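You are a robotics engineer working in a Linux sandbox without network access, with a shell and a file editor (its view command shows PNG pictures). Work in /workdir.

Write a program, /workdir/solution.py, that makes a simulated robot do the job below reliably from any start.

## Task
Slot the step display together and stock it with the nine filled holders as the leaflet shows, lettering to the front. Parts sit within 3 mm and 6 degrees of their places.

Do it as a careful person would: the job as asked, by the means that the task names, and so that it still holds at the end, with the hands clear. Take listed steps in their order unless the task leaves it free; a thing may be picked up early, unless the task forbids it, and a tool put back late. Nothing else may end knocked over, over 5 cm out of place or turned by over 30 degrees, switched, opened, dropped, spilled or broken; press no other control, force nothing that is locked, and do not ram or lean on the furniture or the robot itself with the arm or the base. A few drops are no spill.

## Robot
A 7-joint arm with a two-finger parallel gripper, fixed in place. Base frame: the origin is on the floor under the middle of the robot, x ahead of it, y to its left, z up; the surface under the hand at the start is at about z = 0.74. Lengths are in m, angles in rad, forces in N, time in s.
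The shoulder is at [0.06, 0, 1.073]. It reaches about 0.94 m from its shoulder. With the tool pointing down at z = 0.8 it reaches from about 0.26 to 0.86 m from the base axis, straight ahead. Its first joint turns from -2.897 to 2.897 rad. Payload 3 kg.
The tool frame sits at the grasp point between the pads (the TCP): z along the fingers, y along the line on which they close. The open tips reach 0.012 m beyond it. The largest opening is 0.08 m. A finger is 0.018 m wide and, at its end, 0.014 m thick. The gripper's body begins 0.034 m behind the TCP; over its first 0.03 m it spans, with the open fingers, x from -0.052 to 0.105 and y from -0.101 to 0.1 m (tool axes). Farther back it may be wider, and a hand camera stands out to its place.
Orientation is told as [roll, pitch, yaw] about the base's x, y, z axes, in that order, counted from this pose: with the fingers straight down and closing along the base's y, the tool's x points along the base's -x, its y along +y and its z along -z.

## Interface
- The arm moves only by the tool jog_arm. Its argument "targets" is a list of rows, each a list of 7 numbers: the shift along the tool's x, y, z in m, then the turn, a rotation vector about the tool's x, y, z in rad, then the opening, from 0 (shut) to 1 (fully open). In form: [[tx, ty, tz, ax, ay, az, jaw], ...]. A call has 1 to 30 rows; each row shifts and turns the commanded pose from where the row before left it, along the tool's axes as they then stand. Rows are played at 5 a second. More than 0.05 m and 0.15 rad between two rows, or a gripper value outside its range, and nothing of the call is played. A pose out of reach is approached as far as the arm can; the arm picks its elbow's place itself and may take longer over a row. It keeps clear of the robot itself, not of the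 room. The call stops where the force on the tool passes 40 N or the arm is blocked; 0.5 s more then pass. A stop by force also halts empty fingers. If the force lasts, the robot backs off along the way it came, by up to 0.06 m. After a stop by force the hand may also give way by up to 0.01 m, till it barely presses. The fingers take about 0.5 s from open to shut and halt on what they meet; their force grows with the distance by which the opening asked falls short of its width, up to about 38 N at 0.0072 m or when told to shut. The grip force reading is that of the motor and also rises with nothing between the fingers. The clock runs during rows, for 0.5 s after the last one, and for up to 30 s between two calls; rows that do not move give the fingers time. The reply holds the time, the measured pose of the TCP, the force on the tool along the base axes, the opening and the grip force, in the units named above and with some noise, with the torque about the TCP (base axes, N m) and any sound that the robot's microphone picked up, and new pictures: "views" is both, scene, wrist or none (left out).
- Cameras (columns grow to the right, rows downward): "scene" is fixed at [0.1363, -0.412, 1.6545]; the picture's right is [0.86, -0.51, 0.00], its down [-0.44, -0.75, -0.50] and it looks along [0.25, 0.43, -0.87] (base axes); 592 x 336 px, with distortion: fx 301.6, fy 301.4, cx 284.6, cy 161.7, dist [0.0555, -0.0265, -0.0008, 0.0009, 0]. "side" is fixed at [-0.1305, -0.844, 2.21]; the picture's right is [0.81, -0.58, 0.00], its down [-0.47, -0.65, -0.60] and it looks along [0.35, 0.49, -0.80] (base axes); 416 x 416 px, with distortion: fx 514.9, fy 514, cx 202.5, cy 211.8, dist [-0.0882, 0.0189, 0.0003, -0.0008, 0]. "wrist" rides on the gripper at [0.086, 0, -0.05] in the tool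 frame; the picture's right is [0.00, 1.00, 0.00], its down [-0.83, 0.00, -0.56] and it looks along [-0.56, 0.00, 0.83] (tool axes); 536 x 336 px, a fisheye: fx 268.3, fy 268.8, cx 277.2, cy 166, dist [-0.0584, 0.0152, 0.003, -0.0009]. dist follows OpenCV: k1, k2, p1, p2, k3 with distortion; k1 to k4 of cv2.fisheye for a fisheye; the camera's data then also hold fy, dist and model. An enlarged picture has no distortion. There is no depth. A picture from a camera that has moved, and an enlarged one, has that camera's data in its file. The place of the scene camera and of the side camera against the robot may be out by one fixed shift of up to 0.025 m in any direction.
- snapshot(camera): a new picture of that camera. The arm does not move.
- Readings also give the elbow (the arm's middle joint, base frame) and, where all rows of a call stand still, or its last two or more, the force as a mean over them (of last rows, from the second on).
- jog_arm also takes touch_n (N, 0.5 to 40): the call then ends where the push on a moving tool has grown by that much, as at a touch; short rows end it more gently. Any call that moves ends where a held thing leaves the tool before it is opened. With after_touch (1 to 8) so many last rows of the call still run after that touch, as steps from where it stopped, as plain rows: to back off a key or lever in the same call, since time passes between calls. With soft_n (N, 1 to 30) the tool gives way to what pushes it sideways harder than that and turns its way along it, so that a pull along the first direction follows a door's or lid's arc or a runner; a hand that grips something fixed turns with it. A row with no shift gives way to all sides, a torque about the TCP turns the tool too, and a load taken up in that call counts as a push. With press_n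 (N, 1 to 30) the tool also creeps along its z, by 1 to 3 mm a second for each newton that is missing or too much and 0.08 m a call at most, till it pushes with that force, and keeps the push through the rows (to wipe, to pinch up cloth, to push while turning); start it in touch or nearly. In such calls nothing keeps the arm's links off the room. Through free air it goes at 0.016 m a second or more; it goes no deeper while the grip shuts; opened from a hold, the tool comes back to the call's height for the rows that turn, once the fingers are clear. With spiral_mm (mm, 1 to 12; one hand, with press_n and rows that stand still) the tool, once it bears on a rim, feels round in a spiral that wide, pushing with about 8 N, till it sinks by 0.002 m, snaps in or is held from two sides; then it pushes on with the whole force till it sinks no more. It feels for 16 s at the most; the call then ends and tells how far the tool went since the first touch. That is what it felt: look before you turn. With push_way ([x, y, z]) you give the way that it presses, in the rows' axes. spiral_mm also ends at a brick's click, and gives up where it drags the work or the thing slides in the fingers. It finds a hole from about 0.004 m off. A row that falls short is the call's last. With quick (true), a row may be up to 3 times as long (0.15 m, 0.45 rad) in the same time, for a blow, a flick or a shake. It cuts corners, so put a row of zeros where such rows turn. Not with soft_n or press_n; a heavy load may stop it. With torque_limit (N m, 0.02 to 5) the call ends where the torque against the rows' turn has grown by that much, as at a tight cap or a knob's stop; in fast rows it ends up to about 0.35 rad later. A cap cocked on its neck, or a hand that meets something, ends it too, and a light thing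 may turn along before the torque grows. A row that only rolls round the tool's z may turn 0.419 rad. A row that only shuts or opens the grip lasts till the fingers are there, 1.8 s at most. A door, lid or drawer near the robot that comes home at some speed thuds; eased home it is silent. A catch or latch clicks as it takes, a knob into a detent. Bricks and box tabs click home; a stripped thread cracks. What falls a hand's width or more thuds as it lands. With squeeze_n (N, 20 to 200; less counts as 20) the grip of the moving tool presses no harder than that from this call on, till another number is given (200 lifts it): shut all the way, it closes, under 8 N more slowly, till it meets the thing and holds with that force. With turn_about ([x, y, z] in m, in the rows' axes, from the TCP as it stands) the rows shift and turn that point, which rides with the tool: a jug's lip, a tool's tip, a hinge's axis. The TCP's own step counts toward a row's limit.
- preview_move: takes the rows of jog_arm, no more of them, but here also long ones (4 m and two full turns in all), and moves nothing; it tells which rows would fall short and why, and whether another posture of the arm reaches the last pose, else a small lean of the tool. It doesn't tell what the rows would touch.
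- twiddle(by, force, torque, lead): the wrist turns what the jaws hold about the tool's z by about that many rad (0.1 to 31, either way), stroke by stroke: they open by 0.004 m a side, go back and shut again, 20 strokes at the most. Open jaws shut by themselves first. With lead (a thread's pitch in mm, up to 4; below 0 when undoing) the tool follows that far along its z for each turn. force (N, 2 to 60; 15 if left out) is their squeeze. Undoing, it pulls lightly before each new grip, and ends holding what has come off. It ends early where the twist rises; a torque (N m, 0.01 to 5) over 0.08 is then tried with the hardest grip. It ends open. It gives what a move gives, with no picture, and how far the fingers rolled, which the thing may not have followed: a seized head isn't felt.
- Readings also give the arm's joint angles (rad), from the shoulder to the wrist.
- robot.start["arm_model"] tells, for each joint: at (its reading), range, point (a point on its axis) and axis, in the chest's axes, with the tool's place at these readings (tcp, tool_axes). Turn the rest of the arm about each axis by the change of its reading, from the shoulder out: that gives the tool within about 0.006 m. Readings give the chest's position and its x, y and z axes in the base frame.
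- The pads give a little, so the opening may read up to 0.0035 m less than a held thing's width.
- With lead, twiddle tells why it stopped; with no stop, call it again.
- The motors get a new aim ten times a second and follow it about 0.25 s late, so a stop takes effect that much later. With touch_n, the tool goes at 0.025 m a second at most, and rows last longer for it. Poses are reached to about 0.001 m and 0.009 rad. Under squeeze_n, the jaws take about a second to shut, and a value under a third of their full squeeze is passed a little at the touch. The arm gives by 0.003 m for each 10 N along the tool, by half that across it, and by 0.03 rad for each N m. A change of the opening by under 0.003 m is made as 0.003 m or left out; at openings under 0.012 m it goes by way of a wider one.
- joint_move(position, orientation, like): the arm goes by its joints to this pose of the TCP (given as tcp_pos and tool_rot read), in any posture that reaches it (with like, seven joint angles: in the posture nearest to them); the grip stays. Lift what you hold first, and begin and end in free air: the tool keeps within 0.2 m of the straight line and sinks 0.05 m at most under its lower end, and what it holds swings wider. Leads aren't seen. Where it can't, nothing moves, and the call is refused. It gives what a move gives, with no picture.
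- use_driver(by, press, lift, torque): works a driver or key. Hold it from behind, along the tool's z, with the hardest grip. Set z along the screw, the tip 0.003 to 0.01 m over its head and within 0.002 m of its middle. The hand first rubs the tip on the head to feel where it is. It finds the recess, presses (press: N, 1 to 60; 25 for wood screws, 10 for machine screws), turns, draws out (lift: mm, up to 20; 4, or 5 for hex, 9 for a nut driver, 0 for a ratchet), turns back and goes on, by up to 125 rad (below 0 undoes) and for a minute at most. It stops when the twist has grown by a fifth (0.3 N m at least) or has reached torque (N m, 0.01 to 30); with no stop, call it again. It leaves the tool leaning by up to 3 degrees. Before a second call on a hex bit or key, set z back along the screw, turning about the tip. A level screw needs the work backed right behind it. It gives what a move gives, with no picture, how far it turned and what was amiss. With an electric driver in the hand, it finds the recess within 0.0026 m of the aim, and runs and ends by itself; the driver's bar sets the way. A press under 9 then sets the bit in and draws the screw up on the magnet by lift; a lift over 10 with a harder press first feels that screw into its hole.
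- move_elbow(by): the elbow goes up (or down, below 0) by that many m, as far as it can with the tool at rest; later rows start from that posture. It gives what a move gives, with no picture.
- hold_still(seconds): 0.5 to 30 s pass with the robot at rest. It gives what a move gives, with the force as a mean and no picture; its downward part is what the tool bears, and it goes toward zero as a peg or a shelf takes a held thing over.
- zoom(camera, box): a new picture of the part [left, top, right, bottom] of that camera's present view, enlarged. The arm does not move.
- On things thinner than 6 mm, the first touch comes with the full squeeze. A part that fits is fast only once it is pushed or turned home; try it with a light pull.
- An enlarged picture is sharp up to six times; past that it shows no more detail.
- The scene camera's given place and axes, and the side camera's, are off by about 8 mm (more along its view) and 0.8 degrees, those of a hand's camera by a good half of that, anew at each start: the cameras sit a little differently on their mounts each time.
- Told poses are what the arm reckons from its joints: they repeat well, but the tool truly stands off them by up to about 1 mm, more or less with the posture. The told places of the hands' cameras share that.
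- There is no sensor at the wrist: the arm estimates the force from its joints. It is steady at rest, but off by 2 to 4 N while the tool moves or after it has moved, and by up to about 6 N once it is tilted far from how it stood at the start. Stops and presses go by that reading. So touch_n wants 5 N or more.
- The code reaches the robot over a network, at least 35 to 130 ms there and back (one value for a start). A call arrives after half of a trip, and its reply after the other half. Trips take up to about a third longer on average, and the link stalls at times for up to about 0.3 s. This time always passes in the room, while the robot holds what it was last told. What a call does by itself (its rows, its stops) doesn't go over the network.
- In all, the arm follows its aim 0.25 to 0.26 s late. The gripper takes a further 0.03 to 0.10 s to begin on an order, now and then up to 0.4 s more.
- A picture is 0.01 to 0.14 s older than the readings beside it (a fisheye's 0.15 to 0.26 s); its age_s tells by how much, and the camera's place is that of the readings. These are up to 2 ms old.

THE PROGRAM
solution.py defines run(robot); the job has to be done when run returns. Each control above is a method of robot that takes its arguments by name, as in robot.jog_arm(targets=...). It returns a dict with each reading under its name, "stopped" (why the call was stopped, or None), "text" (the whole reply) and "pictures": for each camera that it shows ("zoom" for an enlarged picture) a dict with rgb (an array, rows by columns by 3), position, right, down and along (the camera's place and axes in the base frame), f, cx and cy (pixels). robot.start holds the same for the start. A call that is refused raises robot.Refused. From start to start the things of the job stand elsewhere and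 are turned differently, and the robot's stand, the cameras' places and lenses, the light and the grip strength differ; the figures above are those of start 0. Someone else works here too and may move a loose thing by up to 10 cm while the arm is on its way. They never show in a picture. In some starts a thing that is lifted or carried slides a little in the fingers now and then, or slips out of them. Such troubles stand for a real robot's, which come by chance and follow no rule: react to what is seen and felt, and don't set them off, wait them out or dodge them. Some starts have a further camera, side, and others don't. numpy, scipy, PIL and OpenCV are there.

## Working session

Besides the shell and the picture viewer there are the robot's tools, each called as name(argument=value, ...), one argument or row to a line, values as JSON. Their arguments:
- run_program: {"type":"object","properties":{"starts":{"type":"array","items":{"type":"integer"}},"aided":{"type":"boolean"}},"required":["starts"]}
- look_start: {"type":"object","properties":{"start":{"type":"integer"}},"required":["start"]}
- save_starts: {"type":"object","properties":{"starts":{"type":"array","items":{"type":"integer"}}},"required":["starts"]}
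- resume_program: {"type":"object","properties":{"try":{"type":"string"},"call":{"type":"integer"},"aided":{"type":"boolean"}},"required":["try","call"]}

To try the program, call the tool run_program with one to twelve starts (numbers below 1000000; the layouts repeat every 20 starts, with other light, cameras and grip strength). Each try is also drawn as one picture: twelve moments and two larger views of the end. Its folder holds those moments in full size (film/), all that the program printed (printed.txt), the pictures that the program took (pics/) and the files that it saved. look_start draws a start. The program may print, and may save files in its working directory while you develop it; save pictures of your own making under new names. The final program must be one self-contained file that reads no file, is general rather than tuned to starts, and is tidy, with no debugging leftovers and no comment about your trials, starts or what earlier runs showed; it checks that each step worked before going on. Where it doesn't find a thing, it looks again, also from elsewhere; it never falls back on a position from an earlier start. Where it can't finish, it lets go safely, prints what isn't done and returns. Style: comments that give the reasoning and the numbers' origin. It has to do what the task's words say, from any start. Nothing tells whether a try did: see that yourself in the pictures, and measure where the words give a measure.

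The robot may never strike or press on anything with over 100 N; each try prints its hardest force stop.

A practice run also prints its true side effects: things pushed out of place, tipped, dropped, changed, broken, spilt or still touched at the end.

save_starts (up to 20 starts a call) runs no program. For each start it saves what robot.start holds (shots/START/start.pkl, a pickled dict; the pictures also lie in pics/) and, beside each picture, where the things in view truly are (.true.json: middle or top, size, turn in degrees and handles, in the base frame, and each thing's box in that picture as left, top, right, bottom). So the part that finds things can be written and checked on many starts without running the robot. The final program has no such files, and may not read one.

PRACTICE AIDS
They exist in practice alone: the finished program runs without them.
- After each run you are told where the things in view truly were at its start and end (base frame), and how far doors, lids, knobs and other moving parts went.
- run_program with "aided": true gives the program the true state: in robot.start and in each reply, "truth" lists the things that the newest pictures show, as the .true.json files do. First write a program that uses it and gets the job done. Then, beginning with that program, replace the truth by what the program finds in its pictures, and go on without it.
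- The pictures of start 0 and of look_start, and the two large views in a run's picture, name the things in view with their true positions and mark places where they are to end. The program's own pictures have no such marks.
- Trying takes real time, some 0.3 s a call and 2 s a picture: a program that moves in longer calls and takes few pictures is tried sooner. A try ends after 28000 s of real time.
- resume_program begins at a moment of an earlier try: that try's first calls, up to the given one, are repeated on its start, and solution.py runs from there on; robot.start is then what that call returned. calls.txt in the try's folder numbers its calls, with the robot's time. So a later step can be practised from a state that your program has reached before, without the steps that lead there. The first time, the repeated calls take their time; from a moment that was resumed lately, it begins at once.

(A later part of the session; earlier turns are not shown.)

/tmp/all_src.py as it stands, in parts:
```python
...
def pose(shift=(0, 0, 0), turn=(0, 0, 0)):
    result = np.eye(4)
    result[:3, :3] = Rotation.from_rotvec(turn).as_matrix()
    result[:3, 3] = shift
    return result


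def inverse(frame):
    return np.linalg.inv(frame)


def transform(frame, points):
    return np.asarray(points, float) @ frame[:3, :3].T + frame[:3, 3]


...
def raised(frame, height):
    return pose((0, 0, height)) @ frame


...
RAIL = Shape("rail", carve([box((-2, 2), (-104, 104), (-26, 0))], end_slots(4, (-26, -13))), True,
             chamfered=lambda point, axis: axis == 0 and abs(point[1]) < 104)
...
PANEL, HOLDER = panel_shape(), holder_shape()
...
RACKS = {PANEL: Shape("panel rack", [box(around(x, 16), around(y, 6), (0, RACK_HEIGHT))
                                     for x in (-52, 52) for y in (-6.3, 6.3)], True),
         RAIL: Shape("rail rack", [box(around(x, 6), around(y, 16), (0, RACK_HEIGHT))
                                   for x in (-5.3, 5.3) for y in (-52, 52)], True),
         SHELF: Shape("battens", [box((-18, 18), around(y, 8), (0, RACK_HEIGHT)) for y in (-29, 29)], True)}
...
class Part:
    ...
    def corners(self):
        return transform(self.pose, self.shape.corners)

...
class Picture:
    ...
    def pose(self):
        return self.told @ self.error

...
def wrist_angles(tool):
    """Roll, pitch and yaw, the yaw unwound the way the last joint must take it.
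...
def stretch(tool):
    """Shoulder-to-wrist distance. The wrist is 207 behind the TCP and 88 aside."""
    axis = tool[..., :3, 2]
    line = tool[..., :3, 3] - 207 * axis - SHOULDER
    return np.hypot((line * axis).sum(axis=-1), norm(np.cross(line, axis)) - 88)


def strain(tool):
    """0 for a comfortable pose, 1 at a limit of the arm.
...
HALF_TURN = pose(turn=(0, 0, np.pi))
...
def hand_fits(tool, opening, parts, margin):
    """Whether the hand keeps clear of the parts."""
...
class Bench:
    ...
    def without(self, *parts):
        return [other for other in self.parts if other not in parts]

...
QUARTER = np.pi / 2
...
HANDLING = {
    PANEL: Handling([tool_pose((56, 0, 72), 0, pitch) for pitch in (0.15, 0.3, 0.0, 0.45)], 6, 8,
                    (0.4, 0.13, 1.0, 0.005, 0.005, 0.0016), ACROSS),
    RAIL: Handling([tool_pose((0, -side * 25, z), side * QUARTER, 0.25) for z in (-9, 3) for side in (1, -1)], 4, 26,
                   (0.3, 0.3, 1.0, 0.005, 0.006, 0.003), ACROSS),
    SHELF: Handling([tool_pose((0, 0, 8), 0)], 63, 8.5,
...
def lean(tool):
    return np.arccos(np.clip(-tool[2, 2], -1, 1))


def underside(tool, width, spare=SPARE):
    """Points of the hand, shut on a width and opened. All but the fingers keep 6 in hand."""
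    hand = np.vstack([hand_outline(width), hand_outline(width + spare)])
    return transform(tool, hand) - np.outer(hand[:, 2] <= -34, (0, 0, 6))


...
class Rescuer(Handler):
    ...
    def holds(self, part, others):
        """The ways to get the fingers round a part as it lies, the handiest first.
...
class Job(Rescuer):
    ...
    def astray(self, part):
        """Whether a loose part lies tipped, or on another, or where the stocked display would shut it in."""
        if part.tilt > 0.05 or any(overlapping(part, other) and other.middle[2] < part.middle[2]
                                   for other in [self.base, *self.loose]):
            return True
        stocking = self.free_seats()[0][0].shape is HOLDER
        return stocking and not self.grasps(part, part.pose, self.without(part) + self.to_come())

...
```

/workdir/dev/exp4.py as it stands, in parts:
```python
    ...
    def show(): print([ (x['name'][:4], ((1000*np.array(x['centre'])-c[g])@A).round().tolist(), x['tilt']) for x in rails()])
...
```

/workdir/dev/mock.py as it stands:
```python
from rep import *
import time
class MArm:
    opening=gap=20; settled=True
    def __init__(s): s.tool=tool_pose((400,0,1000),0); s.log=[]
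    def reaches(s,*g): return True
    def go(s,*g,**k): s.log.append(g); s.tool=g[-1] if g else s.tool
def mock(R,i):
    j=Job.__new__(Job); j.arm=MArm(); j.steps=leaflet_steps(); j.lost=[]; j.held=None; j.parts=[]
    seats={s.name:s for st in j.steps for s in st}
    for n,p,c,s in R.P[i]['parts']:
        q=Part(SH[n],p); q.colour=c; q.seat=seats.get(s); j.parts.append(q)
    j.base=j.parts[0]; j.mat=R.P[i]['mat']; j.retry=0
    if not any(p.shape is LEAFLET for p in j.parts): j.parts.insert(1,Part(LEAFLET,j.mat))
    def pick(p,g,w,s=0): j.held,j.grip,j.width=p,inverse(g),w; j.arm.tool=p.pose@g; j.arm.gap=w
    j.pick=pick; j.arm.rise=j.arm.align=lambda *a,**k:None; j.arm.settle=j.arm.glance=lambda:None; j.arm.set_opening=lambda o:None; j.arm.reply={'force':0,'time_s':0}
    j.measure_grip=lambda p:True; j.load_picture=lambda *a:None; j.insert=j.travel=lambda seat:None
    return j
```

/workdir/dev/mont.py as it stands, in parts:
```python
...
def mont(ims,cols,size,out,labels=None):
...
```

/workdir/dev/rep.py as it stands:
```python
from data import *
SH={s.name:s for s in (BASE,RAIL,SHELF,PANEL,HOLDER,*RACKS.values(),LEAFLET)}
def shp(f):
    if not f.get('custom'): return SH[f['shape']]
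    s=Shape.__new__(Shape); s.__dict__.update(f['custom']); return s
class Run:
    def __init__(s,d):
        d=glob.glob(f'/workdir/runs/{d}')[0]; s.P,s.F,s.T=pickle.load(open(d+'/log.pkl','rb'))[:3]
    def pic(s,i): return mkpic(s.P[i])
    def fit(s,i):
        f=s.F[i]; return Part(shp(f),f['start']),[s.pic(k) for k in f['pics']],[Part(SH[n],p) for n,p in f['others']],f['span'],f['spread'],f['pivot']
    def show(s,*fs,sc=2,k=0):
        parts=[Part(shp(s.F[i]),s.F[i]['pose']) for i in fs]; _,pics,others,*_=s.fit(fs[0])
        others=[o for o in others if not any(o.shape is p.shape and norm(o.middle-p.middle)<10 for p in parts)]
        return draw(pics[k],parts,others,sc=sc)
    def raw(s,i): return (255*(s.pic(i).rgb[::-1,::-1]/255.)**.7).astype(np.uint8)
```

View /workdir/dev/o.png

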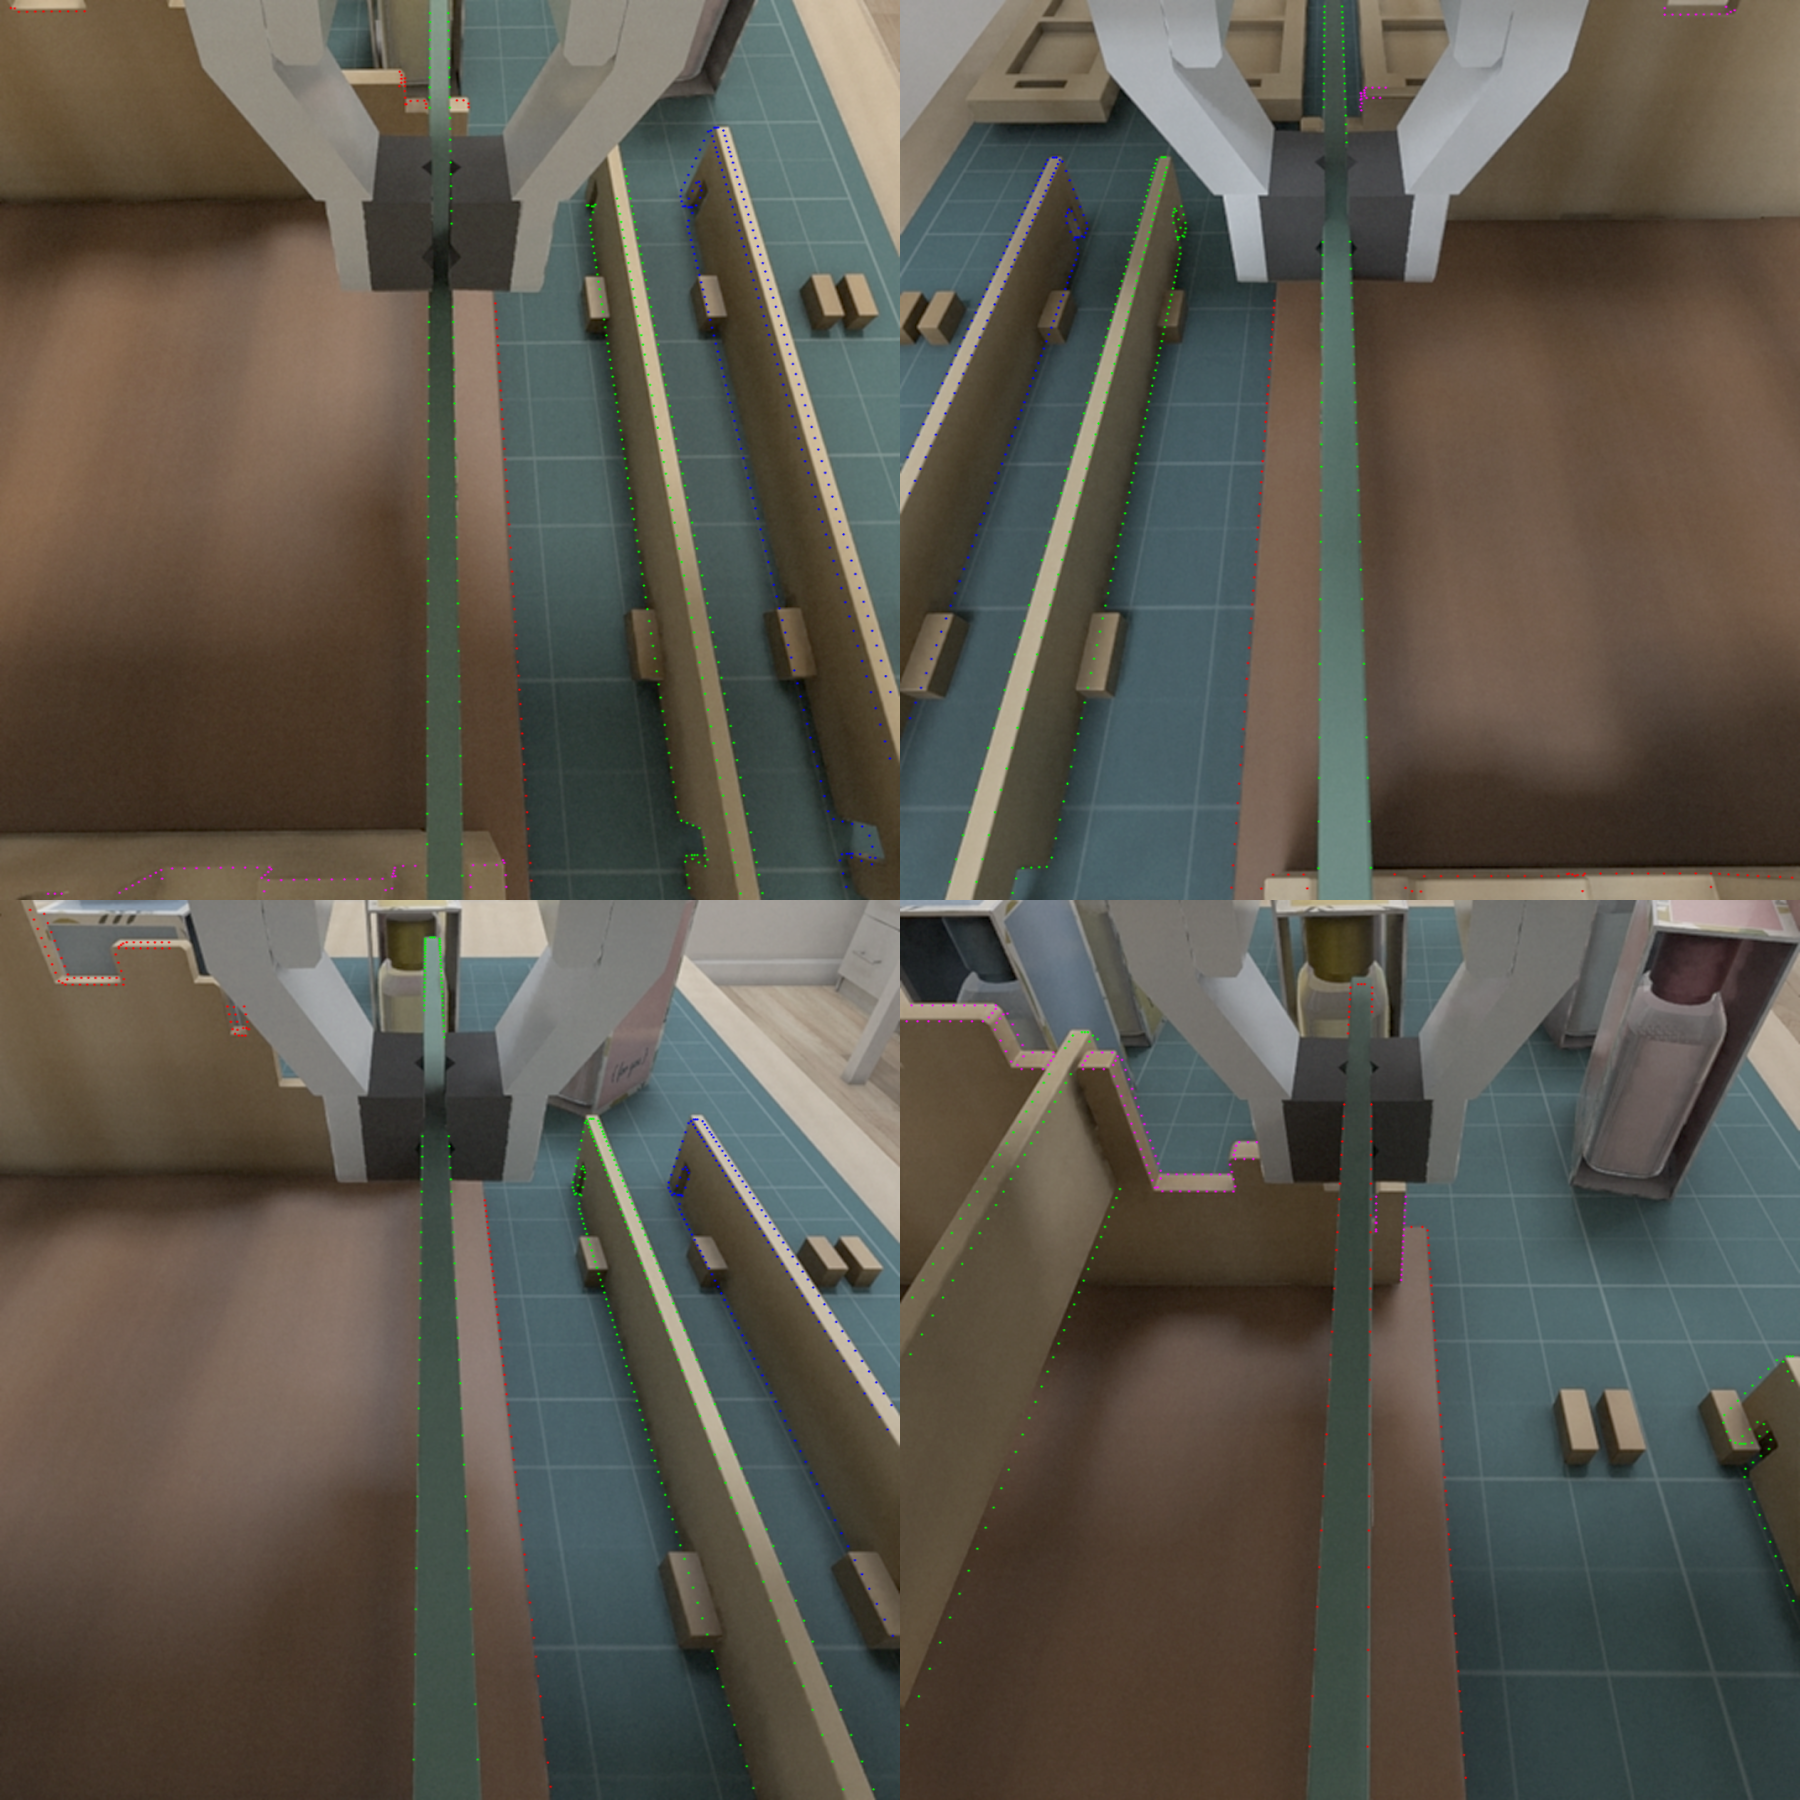

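```bash
cd /workdir && for a in "63 44 49" "66 92 96" "69 115 119" "80 160 164" "68 45 51" "65 44 50" "71 44 47"; do echo "--- $a"; dev/lg 030 $a 170; done; grep -c levered runs/030*/log.txt
```

```text
--- 63 44 49
c172 p44 display 8 0.73 [0.07 -0.08 0.57 1.16 1.66 0.88]
c172 p44 placed side panel 0.74 0.75 [0.17 0.34 -0.35 -0.53 3.26 2.96] 0.47
c172 p44 placed side panel 0.80 0.80 [0.29 -0.43 -0.03 0.53 0.92 2.52] 0.09
c176 p45 lettering 0.07
c177 p45 == RESCUE to front rail 26 0.15 0.00
c182 p46 pick 0.82 [0.14 0.39 -0.23 1.48 0.35 -1.19]
c184 p46 down [-0.40 0.11 -0.15 -5.13 1.38 0.02] [1.30 0.10 2.40]
c185 p46 shut 25.10 25.10 [1.00 0.50 1.80]
c187 p46 carry 32 58.61
c191 p46 laid [-0.22 0.55 0.40 -3.14 -1.12 0.03]
c205 p47 !! jog_arm stopped in row 1: the held thing left the tool; the commanded pose is now the measured one
c205 p47 !! SETBACK stopped in row 1: the held thing left the tool
c207 p48 grip 0.32 [-8.11 -0.71 22.51 1.95 37.48 1.53] 9.50 MOVED
c208 p48 carry 43 67.39
c212 p49 grip 0.26 [-17.17 -1.16 28.80 5.52 -457.31 -1.91] 9.50 MOVED
c213 p49 set down False [-0.85 0.08 0.48 -3.08 -1.76 0.40] [-0.70 0.80 1.60]
--- 66 92 96
c390 p92 display 8 0.79 [0.13 0.13 0.32 -0.48 2.32 -1.74]
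c390 p92 placed rail 0.93 0.93 [0.00 0.51 0.05 -0.04 -0.03 -1.04] 0.36
c391 p92 == RESCUE to middle rail 26 0.15 0.00
c396 p93 pick 0.87 [0.19 -0.34 0.05 -0.04 -0.05 -0.89]
c399 p93 down [0.14 0.40 0.27 1.09 -3.28 3.66] [0.80 2.80 1.80]
c400 p93 shut 25.40 26.30 [0.90 3.10 1.70]
c402 p93 carry 31 92.28
c407 p93 laid [0.27 -0.39 -0.23 -0.24 2.17 4.43]
c417 p94 !! jog_arm stopped in row 1: the held thing left the tool; the commanded pose is now the measured one
c417 p94 !! SETBACK stopped in row 1: the held thing left the tool
c419 p95 grip 0.13 [-0.01 0.52 0.07 -0.68 -0.21 0.52] 14.40 
c420 p95 set down False None [-0.30 0.20 -0.80]
--- 69 115 119
c552 p115 lettering 0.18
c553 p115 == RESCUE to front rail 26 0.30 0.00
c558 p116 pick 0.84 [0.12 -0.44 0.02 -0.41 0.09 -0.24]
c560 p116 down [0.18 -0.12 -0.08 -2.44 -1.94 5.19] [-0.70 -1.10 -0.60]
c561 p116 shut 25.20 21.30 [-0.30 -1.50 -0.60]
c563 p116 carry 37 90.84
c568 p116 laid [0.43 0.11 -0.28 -1.89 0.31 -1.64]
c579 p117 !! jog_arm stopped in row 1: the held thing left the tool; the commanded pose is now the measured one
c579 p117 !! SETBACK stopped in row 1: the held thing left the tool
c581 p118 grip 0.49 [-9.31 0.05 1.32 1.60 432.38 1.69] 9.50 MOVED
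c582 p118 set down True None [-0.60 -2.70 -0.80]
--- 80 160 164
c719 p161 levered 3.30 [-0.30 -2.10 -3.50]
c722 p162 grip 0.82 [-0.00 0.24 -0.15 0.10 0.96 0.56] 3.30 
c722 p162 carry 29 120.60
c723 p162 !! jog_arm stopped in row 20: the held thing left the tool; the commanded pose is now the measured one
c723 p162 !! SETBACK stopped in row 20: the held thing left the tool
--- 68 45 51
c181 p45 display 8 0.72 [0.01 -0.30 0.35 1.46 1.46 0.74]
c181 p45 placed side panel 0.68 0.68 [-0.02 0.00 -0.13 0.78 2.19 -0.37] 0.21
c181 p45 placed side panel 0.78 0.78 [0.17 -0.52 -0.13 1.38 0.89 1.78] 0.15
c184 p46 lettering 0.18
c185 p46 == RESCUE to front rail 26 0.15 0.00
c190 p47 pick 0.72 [-0.15 0.18 -0.42 -0.93 0.35 0.10]
c192 p47 down [0.13 0.31 1.16 -0.73 -0.54 2.18] [-0.30 1.40 2.60]
c193 p47 shut 3.70 39.10 [0.00 -0.50 0.20]
c196 p48 grip 0.50 [-1.07 0.40 -0.12 -0.05 602.68 1.46] 3.70 MOVED
c196 p48 carry 8 94.44
c199 p49 grip 0.46 [-1.76 0.20 6.70 2.99 -0.75 3.41] 3.70 MOVED
c199 p49 !! SETBACK the rail isn't held as it should be
c200 p50 grip 0.47 [8.14 0.21 11.45 4.17 0.95 4.84] 3.70 MOVED
c201 p50 carry 15 94.73
c204 p51 grip 0.54 [-0.00 -0.19 -0.01 0.49 -0.01 0.08] 3.30 
c206 p51 set down True [0.17 0.45 -0.44 -1.77 -2.76 3.94] [-1.80 3.60 0.10]
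--- 65 44 50
c178 p44 display 8 0.69 [-0.04 -0.04 0.40 0.22 1.92 0.15]
c178 p44 placed side panel 0.70 0.70 [0.18 0.57 -0.67 -1.51 2.61 -0.79] 0.75
c178 p44 placed side panel 0.79 0.79 [-0.02 -0.35 -0.04 -0.40 1.95 2.57] 0.15
c181 p45 lettering 0.18
c182 p45 == RESCUE to front rail 26 0.15 0.00
c187 p46 pick 0.79 [-0.21 0.26 -0.06 0.67 -1.13 1.56]
c189 p46 down [-0.33 -0.15 0.44 -0.03 -3.11 -1.56] [-0.20 0.70 0.10]
c190 p46 shut 3.60 28.80 [0.20 0.70 9.50]
c193 p47 grip 0.63 [0.03 0.17 -0.17 -0.39 0.74 2.05] 3.60 
c193 p47 carry 30 377.28
c194 p47 !! {'the forearm leant on something, up to 6 N': ''}
c195 p47 !! {'the forearm leant on something, up to 10 N': ''}
c197 p48 grip 0.63 [4.48 -0.21 0.55 -0.06 201.74 -2.65] 3.60 MOVED
c197 p48 display 8 0.00 [0.00 0.00 0.00 0.00 0.00 0.00]
c197 p48 display 110 0.00 [0.00 0.00 0.00 0.00 0.00 -0.00]
c197 p48 display 20 0.00 [0.00 0.00 0.00 0.00 0.00 -0.00]
c197 p48 display 8 0.00 [0.00 0.00 0.00 0.00 0.00 -0.00]
c197 p48 !! SETBACK the display isn't where it was
c198 p49 grip 0.69 [0.07 0.20 0.07 -0.04 -0.50 -1.19] 3.60 
c224 p49 set down True None [-0.80 -0.30 -4.10]
c225 p49 !! {'heard': 'thud'}
--- 71 44 47
c174 p44 display 8 0.65 [-0.35 -0.09 0.61 5.80 2.69 3.09]
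c174 p44 placed side panel 0.70 0.70 [-0.45 0.48 -0.43 -1.42 4.56 1.72] 0.59
c174 p44 placed side panel 0.77 0.77 [0.26 -0.51 -0.26 1.32 0.67 1.05] 0.17
c177 p45 lettering 0.18
c178 p45 == RESCUE to front rail 26 0.00 0.00
c183 p46 pick 0.86 [-0.36 0.96 -0.52 -0.45 1.94 -0.16]
c185 p46 down [0.24 0.24 -0.07 5.61 1.92 -2.09] [0.10 2.50 1.10]
c186 p46 !! jog_arm stopped in row 1: the force on the tool passed its limit at 40 N (the readings are from after the stop); the commanded pose is now
c186 p46 !! SETBACK stopped in row 1: the force on the tool passed its limit at 40 N (the readings are from after the stop)
c188 p47 grip 0.20 [-8.39 -0.47 5.28 -0.30 0.60 -0.08] 18.00 MOVED
c189 p47 set down False None [1.20 0.30 2.40]
runs/030_start62/log.txt:0
runs/030_start63/log.txt:0
runs/030_start64/log.txt:1
runs/030_start65/log.txt:0
runs/030_start66/log.txt:0
runs/030_start67/log.txt:0
runs/030_start68/log.txt:3
runs/030_start69/log.txt:0
runs/030_start70/log.txt:0
runs/030_start71/log.txt:0
runs/030_start72/log.txt:1
runs/030_start80/log.txt:1
```

```bash
cd /workdir && sed -n '/^class Relief/,$p' src/b_shapes.py; sed -n '160,180p' src/b_shapes.py; ls runs/030_start71; grep -il "hardest" -r runs/030_start71 --include=*.txt
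cat > dev/t4.py <<'E'
from mock import *
R=Run('030_start65')
for i in (47,48,49):
    print(i,R.P[i]['tool'][:3,3],wrist_angles(R.P[i]['tool']),R.P[i]['joints'])
j=mock(R,48)
for p in j.parts: print(p.shape.name,p.colour,transform(inverse(j.base.pose),p.middle))
print(j.base.middle)
E
dev/py t4.py | grep -v holder
```

```text
class Relief:
    """How high the parts, widened by a margin, reach over each spot of the table."""

    CELL, HALF = 2.0, 600

    def __init__(self, parts, floor, margin=0.0):
        heights = np.full((2 * self.HALF, 2 * self.HALF), floor, np.float32)
        blocks = [transform(part.pose, corners_of(block)) for part in parts for block in part.shape.boxes]
        for corners in sorted(blocks, key=lambda corners: corners[:, 2].max()):
            cv2.fillConvexPoly(heights, cv2.convexHull(self.cells(corners)), corners[:, 2].max())
        width = 2 * round(margin / self.CELL) + 1
        self.heights = cv2.dilate(heights, cv2.getStructuringElement(cv2.MORPH_ELLIPSE, (width, width)))

    def cells(self, points):
        return np.clip(points[..., :2] / self.CELL + self.HALF + 0.5, 0, 2 * self.HALF - 1).astype(np.int32)

    def gaps(self, points):
        """How far each point is above it."""
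        cells = self.cells(points)
        return points[..., 2] - self.heights[cells[..., 1], cells[..., 0]]


# In the tool frame: the hand camera with its stalk, and the arm's last two links.
BEHIND_LENS = [box((-52, 105), (-25, 25), (-110, -34)), box((-60, 60), (-60, 60), (-220, -100)),
               box((-80, 80), (-80, 80), (-280, -150))]


def hand_boxes(gap):
    """Finger tips, finger roots and palm in the tool frame."""
    half = gap / 2
    fingers = [block for side in (-1, 1) for block in (
        box((-9, 9), (side * half, side * (half + 14)), (-9, 12)),
        box((-10, 10), (side * (half + 6), side * (half + 21)), (-20, -6)),
        box((-11, 11), (side * (half + 10), side * (half + 28)), (-34, -20)))]
    return np.array(fingers + [box((-22, 22), (-101, 101), (-100, -34))])


RAIL = Shape("rail", carve([box((-2, 2), (-104, 104), (-26, 0))], end_slots(4, (-26, -13))), True,
             chamfered=lambda point, axis: axis == 0 and abs(point[1]) < 104)
SHELF = Shape("shelf", carve([box((-27, 27), (-106, 106), (-SHELF_THICKNESS, 0))],
                             end_slots(20.7, (-SHELF_THICKNESS, 0))
                             + [box((-17.5, 17.5), around(y, 53), (-POCKET_DEPTH, 0))
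                                for y in POCKET_Y]), True)
PANEL, HOLDER = panel_shape(), holder_shape()
# Panels and rails come standing between small blocks, shelves lying on battens.
RACKS = {PANEL: Shape("panel rack", [box(around(x, 16), around(y, 6), (0, RACK_HEIGHT))
                                     for x in (-52, 52) for y in (-6.3, 6.3)], True),
         RAIL: Shape("rail rack", [box(around(x, 6), around(y, 16), (0, RACK_HEIGHT))
                                   for x in (-5.3, 5.3) for y in (-52, 52)], True),
         SHELF: Shape("battens", [box((-18, 18), around(y, 8), (0, RACK_HEIGHT)) for y in (-29, 29)], True)}
MAT = Shape("mat", [box(*(around(0, side) for side in MAT_SIZE), (-6, 0))], True)
# In the mat's frame: the leaflet leans back by 30 degrees somewhere behind the mat.
LEAFLET = Shape("leaflet", [box((187 + z / 2, 400), (-280, 280), (z, z + 10)) for z in range(0, 260, 10)], False)

# What the palm may sweep round a part that it takes.
ELBOW_ROOM = Shape("elbow room", [box((-110, 110), (-110, 110), (0, 20))], True)


calls.txt
film
film.png
log.pkl
log.txt
pics
printed.txt
solution.py
47 [274.82 492.59 773.61] [0.   0.15 2.36] [1.019, 0.541, 0.143, 2.176, -0.438, 0.524, -0.824]
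48 [ 329.36  545.37 1123.75] [ 3.14 -0.15  2.36] [0.405, 1.127, 0.799, 1.78, 2.117, 2.484, 0.627]
49 [ 329.37  545.37 1123.75] [ 3.14 -0.15  2.36] [0.405, 1.127, 0.799, 1.78, 2.117, 2.484, 0.627]
base None [ 0.  0. -6.]
leaflet None [241.73   0.72 118.  ]
shelf plain [-114.05  267.79    0.79]
shelf plain [-194.05  267.84    0.68]
shelf plain [-33.94 267.78   0.62]
rail plain [-129.93    0.16    1.01]
rail plain [-165.78    0.1     0.85]
side panel plain [ 0.   93.   43.25]
side panel plain [ -0.   -93.    43.25]
battens None [-114.12  267.74   -8.  ]
battens None [-194.14  267.79   -8.  ]
battens None [-33.91 267.78  -8.  ]
rail rack None [-130.1     0.02   -8.  ]
rail rack None [-166.17   -0.05   -8.  ]
rail rack None [-202.21    0.1    -8.  ]
panel rack None [ 33.25 261.58  -8.  ]
panel rack None [ 78.16 261.58  -8.  ]
rail green [-151.14   49.12    8.66]
[467.16 514.06 751.28]
```

```bash
cd /workdir && grep -B6 "no free rack" runs/030_start66/log.txt runs/030_start72/log.txt | grep -v align | cut -c16-200; dev/sum 030 70 | cut -c1-400; dev/sum 030 71 | cut -c1-400; dev/sum 030 63 | cut -c1-400;  dev/sum 030 80 | cut -c1-400
```

```text
6/log.txt-c322 p74 f270 == RESCUE to middle rail 26 0.01 0.00
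6/log.txt-c327 p75 f271  pick 0.87 [-0.11 0.08 -0.05 0.33 0.22 -0.32]
6/log.txt-c329 p75 f271  down [-0.19 0.57 0.22 1.94 2.27 0.66] [0.20 -1.40 0.00]
6/log.txt-c330 p75 f271  shut 25.20 26.60 [0.10 -1.40 -0.20]
6/log.txt:c331 p75 f271 !! SETBACK there is no free rack on which to stand the rail up

2/log.txt-c575 p131 f466  pick 0.86 [-0.04 -0.49 -0.44 -0.02 0.01 -0.72]
2/log.txt-c578 p131 f466  down [0.08 -0.06 -0.25 -1.20 1.86 -1.09] [-1.20 2.10 0.60]
2/log.txt-c579 p131 f466  shut 25.50 28.40 [-1.20 2.00 0.70]
2/log.txt:c580 p131 f466 !! SETBACK there is no free rack on which to stand the rail up

 D rail;p42 S 0.7 [-187 44 -2.3|1.0 0 0] ;p45 Rto 26;p46 ! something is in the way;p62 S 0.7 [-63 172 7.2|1.0 0 0] ;p65 Rto 26;p66 ! something is in the way;p84 S 0.8 [-64 170 7.2|-1.0 0 0] ;p87 Rto 26;p87 !! draw back [1.0 0.4 0.2 2.0 0 0.6 2.0];p88 ! something is in the way;p106 S 0.7 [-64 171 7.1|-1.0 0 0] ;p109 Rto 26;p109 !! draw back [1.0 0.4 0.2 2.0 0 0.6 2.0];p110 ! something is in the way

 D rail;p42 S 0.7 [-102 41 -4.3|-0.8 0 0.5] ;p45 Rto 26;p46 ! the force on the tool passed its limit at 40 N (the r;p61 S 0.7 [-106 41 -10|-1.0 0 0] ;p64 Rto 26;p65 ! something is in the way;p83 S 0.7 [-65 171 6.5|1.0 0 0] ;p86 Rto 26;p87 ! something is in the way;p105 S 0.6 [-64 173 6.7|1.0 0 0] ;p108 Rto 26;p109 ! something is in the way;p127 S 0.6 [-63 171 6.5|1.0 0 0] ;

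 D rail;p42 S 0.7 [-105 50 -10|1.0 0 0] ;p45 Rto 26;p47 ! the held thing left the tool;p59 S 0.4 [-37 173 -7.9|-0.9 0 -0.4] ;p67 S 0.1 [37 -2.2 77|0 0 1.0] ;p75 S 0.6 [-97 269 -12|-0.8 0 0.5] ;p77 R 54 T;p88 S 0.8 [60 269 -0.5|0 0 1.0] ;p89 !! no rescue rail 0;p90 !! no rescue rail 0;
 D rail;p116 S 0.8 [-135 51 8.0|0 0 1.0] ;p129 ! no part for the front rail is in sight and in reach;p139 ! no part for the front rail is in sight and in reach;
p21 ! the held thing left the tool;p35 S 0.7 [0 90 3.0|0 1.0 0] ;p37 R 66 F;p48 S 0.7 [-23 167 2.3|0 0.9 -0.1] ;p48 Rto 56;p50 ! the side panel isn't held as it should be;p66 S 0.6 [-23 167 2.3|0 0.9 -0.1] ;p68 Rto 56;p70 ! the side panel isn't held as it should be;p88 S 0.7 [-22 168 2.3|0 0.9 -0.1] ;p90 !! no rescue shelf 21;p90 !! no rescue shelf 21;p90 Rto 56;p92 ! the side panel isn't held as 
 D rail;p156 S 0.6 [-35 49 28|-0.8 0.2 -0.4] ;p158 Rto 26;p161 levered 3.3;p162 ! the held thing left the tool;p178 S 0.8 [-42 2.0 12|0 0 1.0] ;p180 Rto 4;p186 !! draw back [0.6 0 -0.2 2.6 0 0.3 2.0];p187 !! draw back [0.6 0.1 -0.2 2.6 0 0.4 2.0];
 D rail;
```

```bash
cd /workdir && cat > dev/t4.py <<'E'
from mock import *
for run,i in (('030_start66',76),('030_start72',132),('030_start70',47)):
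    R=Run(run); j=mock(R,i); tool=R.P[i]['tool']
    # the held rail: pose as picked
    print(run)
    for p in j.parts:
        if p.shape in (RAIL,RACKS[RAIL]): print('  ',p.shape.name,p.colour,p.seat is not None,transform(inverse(j.base.pose),p.middle),p.pose[2,:3])
    part=[p for p in j.loose if p.shape is RAIL and p.tilt>0.5][0]; others=j.without(part)
    hold=next(j.holds(part,others)); print('  hold',inverse(hold.grip)[:3,3])
    for rack,side,face in itertools.product([p for p in others if p.shape is RACKS[RAIL]],*[(np.eye(4),HALF_TURN)]*2):
        edge = rack.pose @ side @ pose(rack.shape.corners[-1] * (1, 0, 1))
        t = edge @ pose((10 - 26, 0, 2), (0, -QUARTER, 0)) @ face @ inverse(hold.grip)
        if lean(t)<1: print('   ',transform(inverse(j.base.pose),t[:3,3]),round(strain(raised(t,40)),2),round(stretch(raised(t,40))),hand_fits(t,32,others,0.5),[o.shape.name for o in others if not hand_fits(t,32,[o],0.5)])
R=Run('030_start80'); 
E
dev/py t4.py; dev/lg 030 80 20 23; dev/lg 030 80 48 52;  dev/lg 030 80 108 122
```

```text
030_start66
   rail plain False [-165.97    0.1     1.  ] [0.01 0.   1.  ]
   rail rack None False [-130.13   -0.03   -8.  ] [ 0. -0.  1.]
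   rail rack None False [-166.12   -0.03   -8.  ] [0.01 0.   1.  ]
   rail rack None False [-202.07    0.03   -8.  ] [0. 0. 1.]
   rail green True [-75.   0.  17.] [0. 0. 1.]
   rail plain False [-44.5   45.65  28.55] [ 0.97  0.25 -0.01]
  hold [ -0.  72. -13.]
    [-124.87   71.97   -1.99] 0.0 370 False ['side panel', 'rail']
    [-135.43  -72.03   -2.01] 0.0 288 False ['rail', 'side panel', 'rail']
    [-160.88   71.96   -1.87] 0.0 340 False ['side panel', 'rail']
    [-171.47  -72.04   -2.13] 0.0 252 False ['holder', 'side panel', 'rail rack', 'rail']
    [-196.73   72.02   -1.86] 0.0 313 False ['rail']
    [-207.42  -71.98   -2.14] 0.86 219 False ['holder']
030_start72
   rail plain True [-19.  -0.  45.] [0. 0. 1.]
   rail rack None False [-166.1    -0.03   -8.  ] [ 0. -0.  1.]
   rail rack None False [-130.08   -0.01   -8.  ] [-0. -0.  1.]
   rail rack None False [-202.11    0.11   -8.  ] [ 0. -0.  1.]
   rail plain False [-166.04   47.61    1.16] [0. 0. 1.]
   rail green False [-33.   167.38   6.82] [-1.   -0.    0.01]
  hold [ -7.41 -95.01 -13.  ]
    [-160.77   94.98    5.37] 0.0 394 True []
    [-171.5   -95.03    5.44] 0.0 366 False ['holder']
    [-124.67   95.02    5.16] 0.0 428 False ['side panel']
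    [-135.49  -94.98    5.66] 0.0 401 False ['holder']
    [-196.75   95.13    5.28] 0.0 362 False ['rail']
    [-207.52  -94.87    5.54] 0.0 332 False ['holder']
030_start70
   rail plain False [-130.12   -0.04    1.07] [ 0. -0.  1.]
   rail plain False [-166.19   -0.02    0.78] [0. 0. 1.]
   rail rack None False [-130.06   -0.07   -8.  ] [ 0. -0.  1.]
   rail rack None False [-166.11   -0.09   -8.  ] [0. 0. 1.]
   rail rack None False [-202.13   -0.03   -8.  ] [ 0. -0.  1.]
   rail green False [-188.01   44.27   -2.14] [1. 0. 0.]
  hold [ 12.32  72.02 -13.  ]
    [-124.79   71.97   10.27] 0.0 423 True []
    [-135.42  -72.08   10.37] 0.0 390 False ['rail']
    [-160.89   71.93   10.36] 0.0 389 False ['rail']
    [-171.45  -72.12   10.28] 0.0 355 True []
    [-196.86   72.01   10.29] 0.0 357 False ['rail']
    [-207.48  -72.04   10.35] 0.0 321 True []
c79 p20 pick 0.80 [0.18 0.30 0.29 -1.57 0.82 0.10]
c81 p20 down [0.15 -0.37 -0.34 -0.31 4.45 1.14] [0.90 -2.40 -1.60]
c82 p20 shut 5.60 44.20 [0.60 -2.30 -1.50]
c84 p21 grip 0.81 [-0.03 0.62 -0.21 4.09 1.92 -0.10] 5.60 
c85 p21 carry 19 120.95
c86 p21 !! jog_arm stopped in row 20: the held thing left the tool; the commanded pose is now the measured one
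c86 p21 !! SETBACK stopped in row 20: the held thing left the tool
c186 p48 SEARCH side panel plain 0.74 [-23.04 167.50 2.36] [-0.08 0.99 -0.11] [521.07 201.81 758.77]
c186 p48 TRUE [[stepped side p [-0.07 0.19 1.23] 96]]
c187 p48 == RESCUE to left side panel 56 0.60 1.08
c193 p49 pick 0.91 [0.12 0.70 0.03 -0.92 -0.26 -0.97]
c195 p49 down [0.38 0.35 0.36 3.96 -2.84 -1.72] [1.10 -3.60 -2.50]
c196 p49 shut 54.80 44.40 [1.10 -3.90 -2.70]
c197 p49 carry 19 115.93
c200 p50 grip 0.42 [0.11 -0.40 0.16 5.18 2.26 3.84] 54.80 
c200 p50 !! SETBACK the side panel isn't held as it should be
c201 p51 grip 0.42 [0.05 -0.39 0.28 6.69 1.66 5.75] 54.80 
c202 p51 carry 20 115.94
c205 p52 grip 0.41 [0.11 -0.37 0.06 4.62 2.53 2.69] 54.80 
c206 p52 set down False [-0.24 -14.59 0.80 0.26 4.86 0.02] [0.40 -1.40 -0.70]
c444 p110 SEARCH side panel plain 0.79 [-49.84 41.94 2.91] [-0.00 1.00 -0.01] [494.52 76.21 759.32]
c444 p110 TRUE [[stepped side p [-0.52 -0.21 1.68] 90]]
c450 p112 display 8 0.83 [0.35 -0.71 -0.10 -1.16 0.96 -4.37]
c450 p112 placed side panel 0.77 0.77 [-0.06 -0.55 0.04 0.97 1.27 -4.29] 0.12
c451 p112 == RESCUE to left side panel 56 0.60 0.98
c457 p113 pick 0.94 [0.16 0.45 0.24 -3.27 -0.50 1.49]
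c460 p113 down [-0.03 -0.46 0.23 -3.23 -6.58 0.08] [0.90 -1.90 -2.90]
c461 p113 shut 55.00 43.60 [0.40 -2.40 -1.90]
c462 p113 carry 43 114.68
c466 p114 grip 0.81 [0.70 0.52 0.78 2.73 0.89 0.62] 55.00 
c466 p114 display 8 0.75 [0.13 -1.55 -0.59 -1.41 5.24 -8.98]
c469 p115 grip 0.83 [0.03 0.09 -0.04 0.14 -0.09 0.39] 55.00 
c469 p115 seat 0.67 [-0.60 0.27 -0.37 0.52 2.55 1.94]
c473 p115 sink [0 0] [0.08 0.20 -0.10 -1.52 0.53 -0.81] [-0.50 -3.20 2.00]
c475 p116 grip 0.79 [0.08 0.03 -0.03 0.46 2.38 -0.38] 55.00 
c475 p116 proud -0.30 -0.24
c480 p117 placed side panel 0.72 0.72 [0.42 0.50 0.19 -0.85 0.12 3.72] 0.36
c483 p118 lettering 0.18
c484 p118 == RESCUE to front rail 4 0.45 0.45
c484 p118 !! draw back [2.33 0.31 -2.03 2.94 0.68 0.49 -0.36]
c494 p119 pick 0.86 [-0.17 -0.23 -0.07 0.37 0.00 0.08]
c497 p119 down [0.09 0.18 0.28 2.40 -4.96 -3.81] [-1.70 -3.90 -1.10]
c498 p119 !! jog_arm stopped in row 1: the force on the tool passed its limit at 40 N (the readings are from after the stop);
c498 p119 !! SETBACK stopped in row 1: the force on the tool passed its limit at 40 N (the readings are from after the stop)
c500 p120 grip 0.75 [0.04 0.10 3.23 -0.77 -1.22 1.74] 3.30 MOVED
c501 p120 carry 27 100.58
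c503 p120 unsettled [0.00 -0.00 0.00 0.02 2.87 -4.21]
c505 p121 grip 0.68 [0.01 -0.18 -0.02 -3.52 -0.13 4.60] 3.40 
c507 p121 set down True [0.17 -0.23 -0.12 4.07 4.08 -2.91] [-0.50 -2.80 -2.20]
```

```bash
cd /workdir && grep " p118 " runs/030_start80/log.txt | cut -c1-220; grep " p50 " runs/030_start80/log.txt | cut -c1-120; cat > dev/t4.py <<'E'
from mock import *
R=Run('030_start80'); j=mock(R,119)
part=[p for p in j.loose if p.colour=='green'][0]; others=j.without(part); place=j.base.pose@j.steps[1][0].pose
print(part.middle, transform(inverse(j.base.pose),part.middle), part.tilt, j.astray(part))
for g in HANDLING[RAIL].grasps:
    t=part.pose@g
    print(stretch(t),stretch(raised(t,60)),[strain(raised(f@g,l)) for f in (part.pose,place) for l in (0,60)],underside(t,4)[:,2].min()-j.floor,[o.shape.name for o in others if not hand_fits(t,16,[o],1.5)],[o.shape.name for o in others if not hand_fits(place@g,16,[o],1.5)])
pic=R.pic(50); j=mock(R,50)
p49=[p for p in j.loose if p.shape is PANEL][0]
mont([R.raw(50),R.raw(114)],2,600,'/workdir/dev/o.png')
E
dev/py t4.py; diff <(grep -A8 "^def strain" src_v3/e_arm.py) <(grep -A8 "^def strain" src/e_arm.py)
```

```text
c483 p118 f496  lettering 0.18
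c484 p118 f496    preview every row is in reach
c484 p118 f496 == RESCUE to front rail 4 0.45 0.45
c484 p118 f496 !! draw back [2.33 0.31 -2.03 2.94 0.68 0.49 -0.36]
c200 p50 f223   grip 0.42 [0.11 -0.40 0.16 5.18 2.26 3.84] 54.80 
c200 p50 f223 !! SETBACK the side panel isn't held as it should be
[342.4   34.03 757.57] [-202.17   -0.19    1.16] 0.0023853169051758316 False
226.4923081801801 205.59087932629603 [np.float64(0.4726495455455506), np.float64(1.6338400374279982), 0.0, 0.0] 3.250535807026722 [] []
223.35396831437603 200.6969402871313 [np.float64(0.6470017603124426), np.float64(1.9057255396038169), 0.0, 0.0] 3.2577259289641916 [] []
221.16727433152957 203.22160976713286 [np.float64(0.7684847593594684), np.float64(1.7654661240481744), 0.0, 0.0] 15.250501668622519 [] []
217.69086035556006 197.9749903826483 [np.float64(0.9616188691355521), np.float64(2.056944978741762), 0.0, 0.0] 15.257691790559988 [] []
4c4
<     Upper arm and forearm add up to 719, and a straight elbow steers badly.
---
>     Upper arm and forearm span 213 to 719, and a straight elbow steers badly.
7c7
<     return max(0.0, (stretch(tool) - EASY_STRETCH) / 26, (230 - stretch(tool)) / 30, (abs(yaw - 0.785) - 2.75) / 0.2)
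---
>     return max(0.0, (stretch(tool) - EASY_STRETCH) / 26, (235 - stretch(tool)) / 18, (abs(yaw - 0.785) - 2.75) / 0.2)
```

View /workdir/dev/o.png

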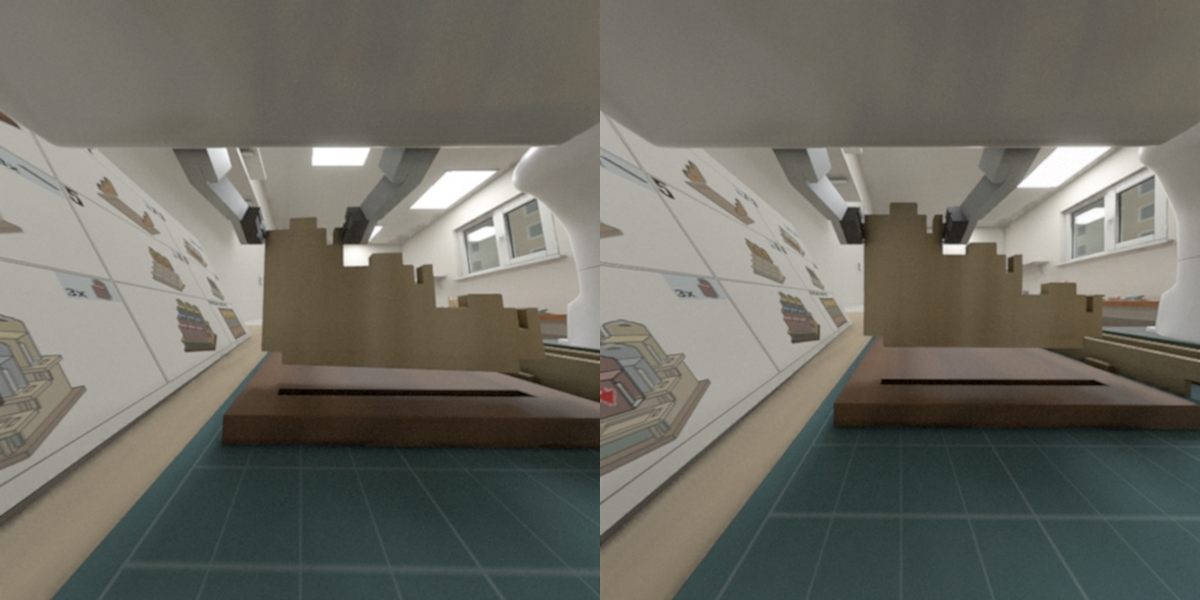

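```bash
cd /workdir && cp -r src src_v5 && cat dev/ed.py && grep -n -A12 "^def overlapping" src/*.py && cat > dev/t4.py <<'E'
from mock import *
R=Run('030_start80'); pic=R.pic(50)
fs=[i for i,f in enumerate(R.F) if f['pics']==[50]]
print([(i,round(R.F[i]['support'],2)) for i in fs])
mont([R.show(fs[0],sc=2)],1,1000,'/workdir/dev/o.png')
E
dev/py t4.py
```

```text
def edit(p,*pairs):
    p='/workdir/src/'+p; s=open(p).read()
    for a,b in pairs:
        assert s.count(a)==1,(p,a,s.count(a))
        s=s.replace(a,b)
    open(p,'w').write(s)
def span(p,first,last,new):
    p='/workdir/src/'+p; s=open(p).read(); i=s.index(first); j=s.index(last,i+1) if last else len(s)
    open(p,'w').write(s[:i]+new+s[j:])
src/d_vision.py:217:def overlapping(first, second, margin=-1.0):
src/d_vision.py-218-    """Whether two parts' footprints come within the margin of each other."""
src/d_vision.py-219-    (middle, sides, angle), other = (cv2.minAreaRect(part.corners[:, :2].astype(np.float32))
src/d_vision.py-220-                                     for part in (first, second))
src/d_vision.py-221-    grown = (middle, tuple(side + 2 * margin for side in sides), angle)
src/d_vision.py-222-    return cv2.rotatedRectangleIntersection(grown, other)[0] != cv2.INTERSECT_NONE
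src/d_vision.py-223-
src/d_vision.py-224-
src/d_vision.py-225-def tints(part, patches, pictures, others):
src/d_vision.py-226-    """Log red/green and blue/green on flat boxes of a part, wherever they are in view."""
src/d_vision.py-227-    spots = np.vstack([list(itertools.product(*(np.unique(np.linspace(*ends, 7)[1:-1]) for ends in patch.T)))
src/d_vision.py-228-                       for patch in patches])
src/d_vision.py-229-    points = transform(part.pose, spots)
[(214, np.float64(0.43)), (215, np.float64(0.43)), (216, np.float64(0.43)), (217, np.float64(0.42)), (218, np.float64(0.36)), (219, np.float64(0.35)), (220, np.float64(0.18)), (221, np.float64(0.27)), (222, np.float64(0.17)), (223, np.float64(0.35))]
```

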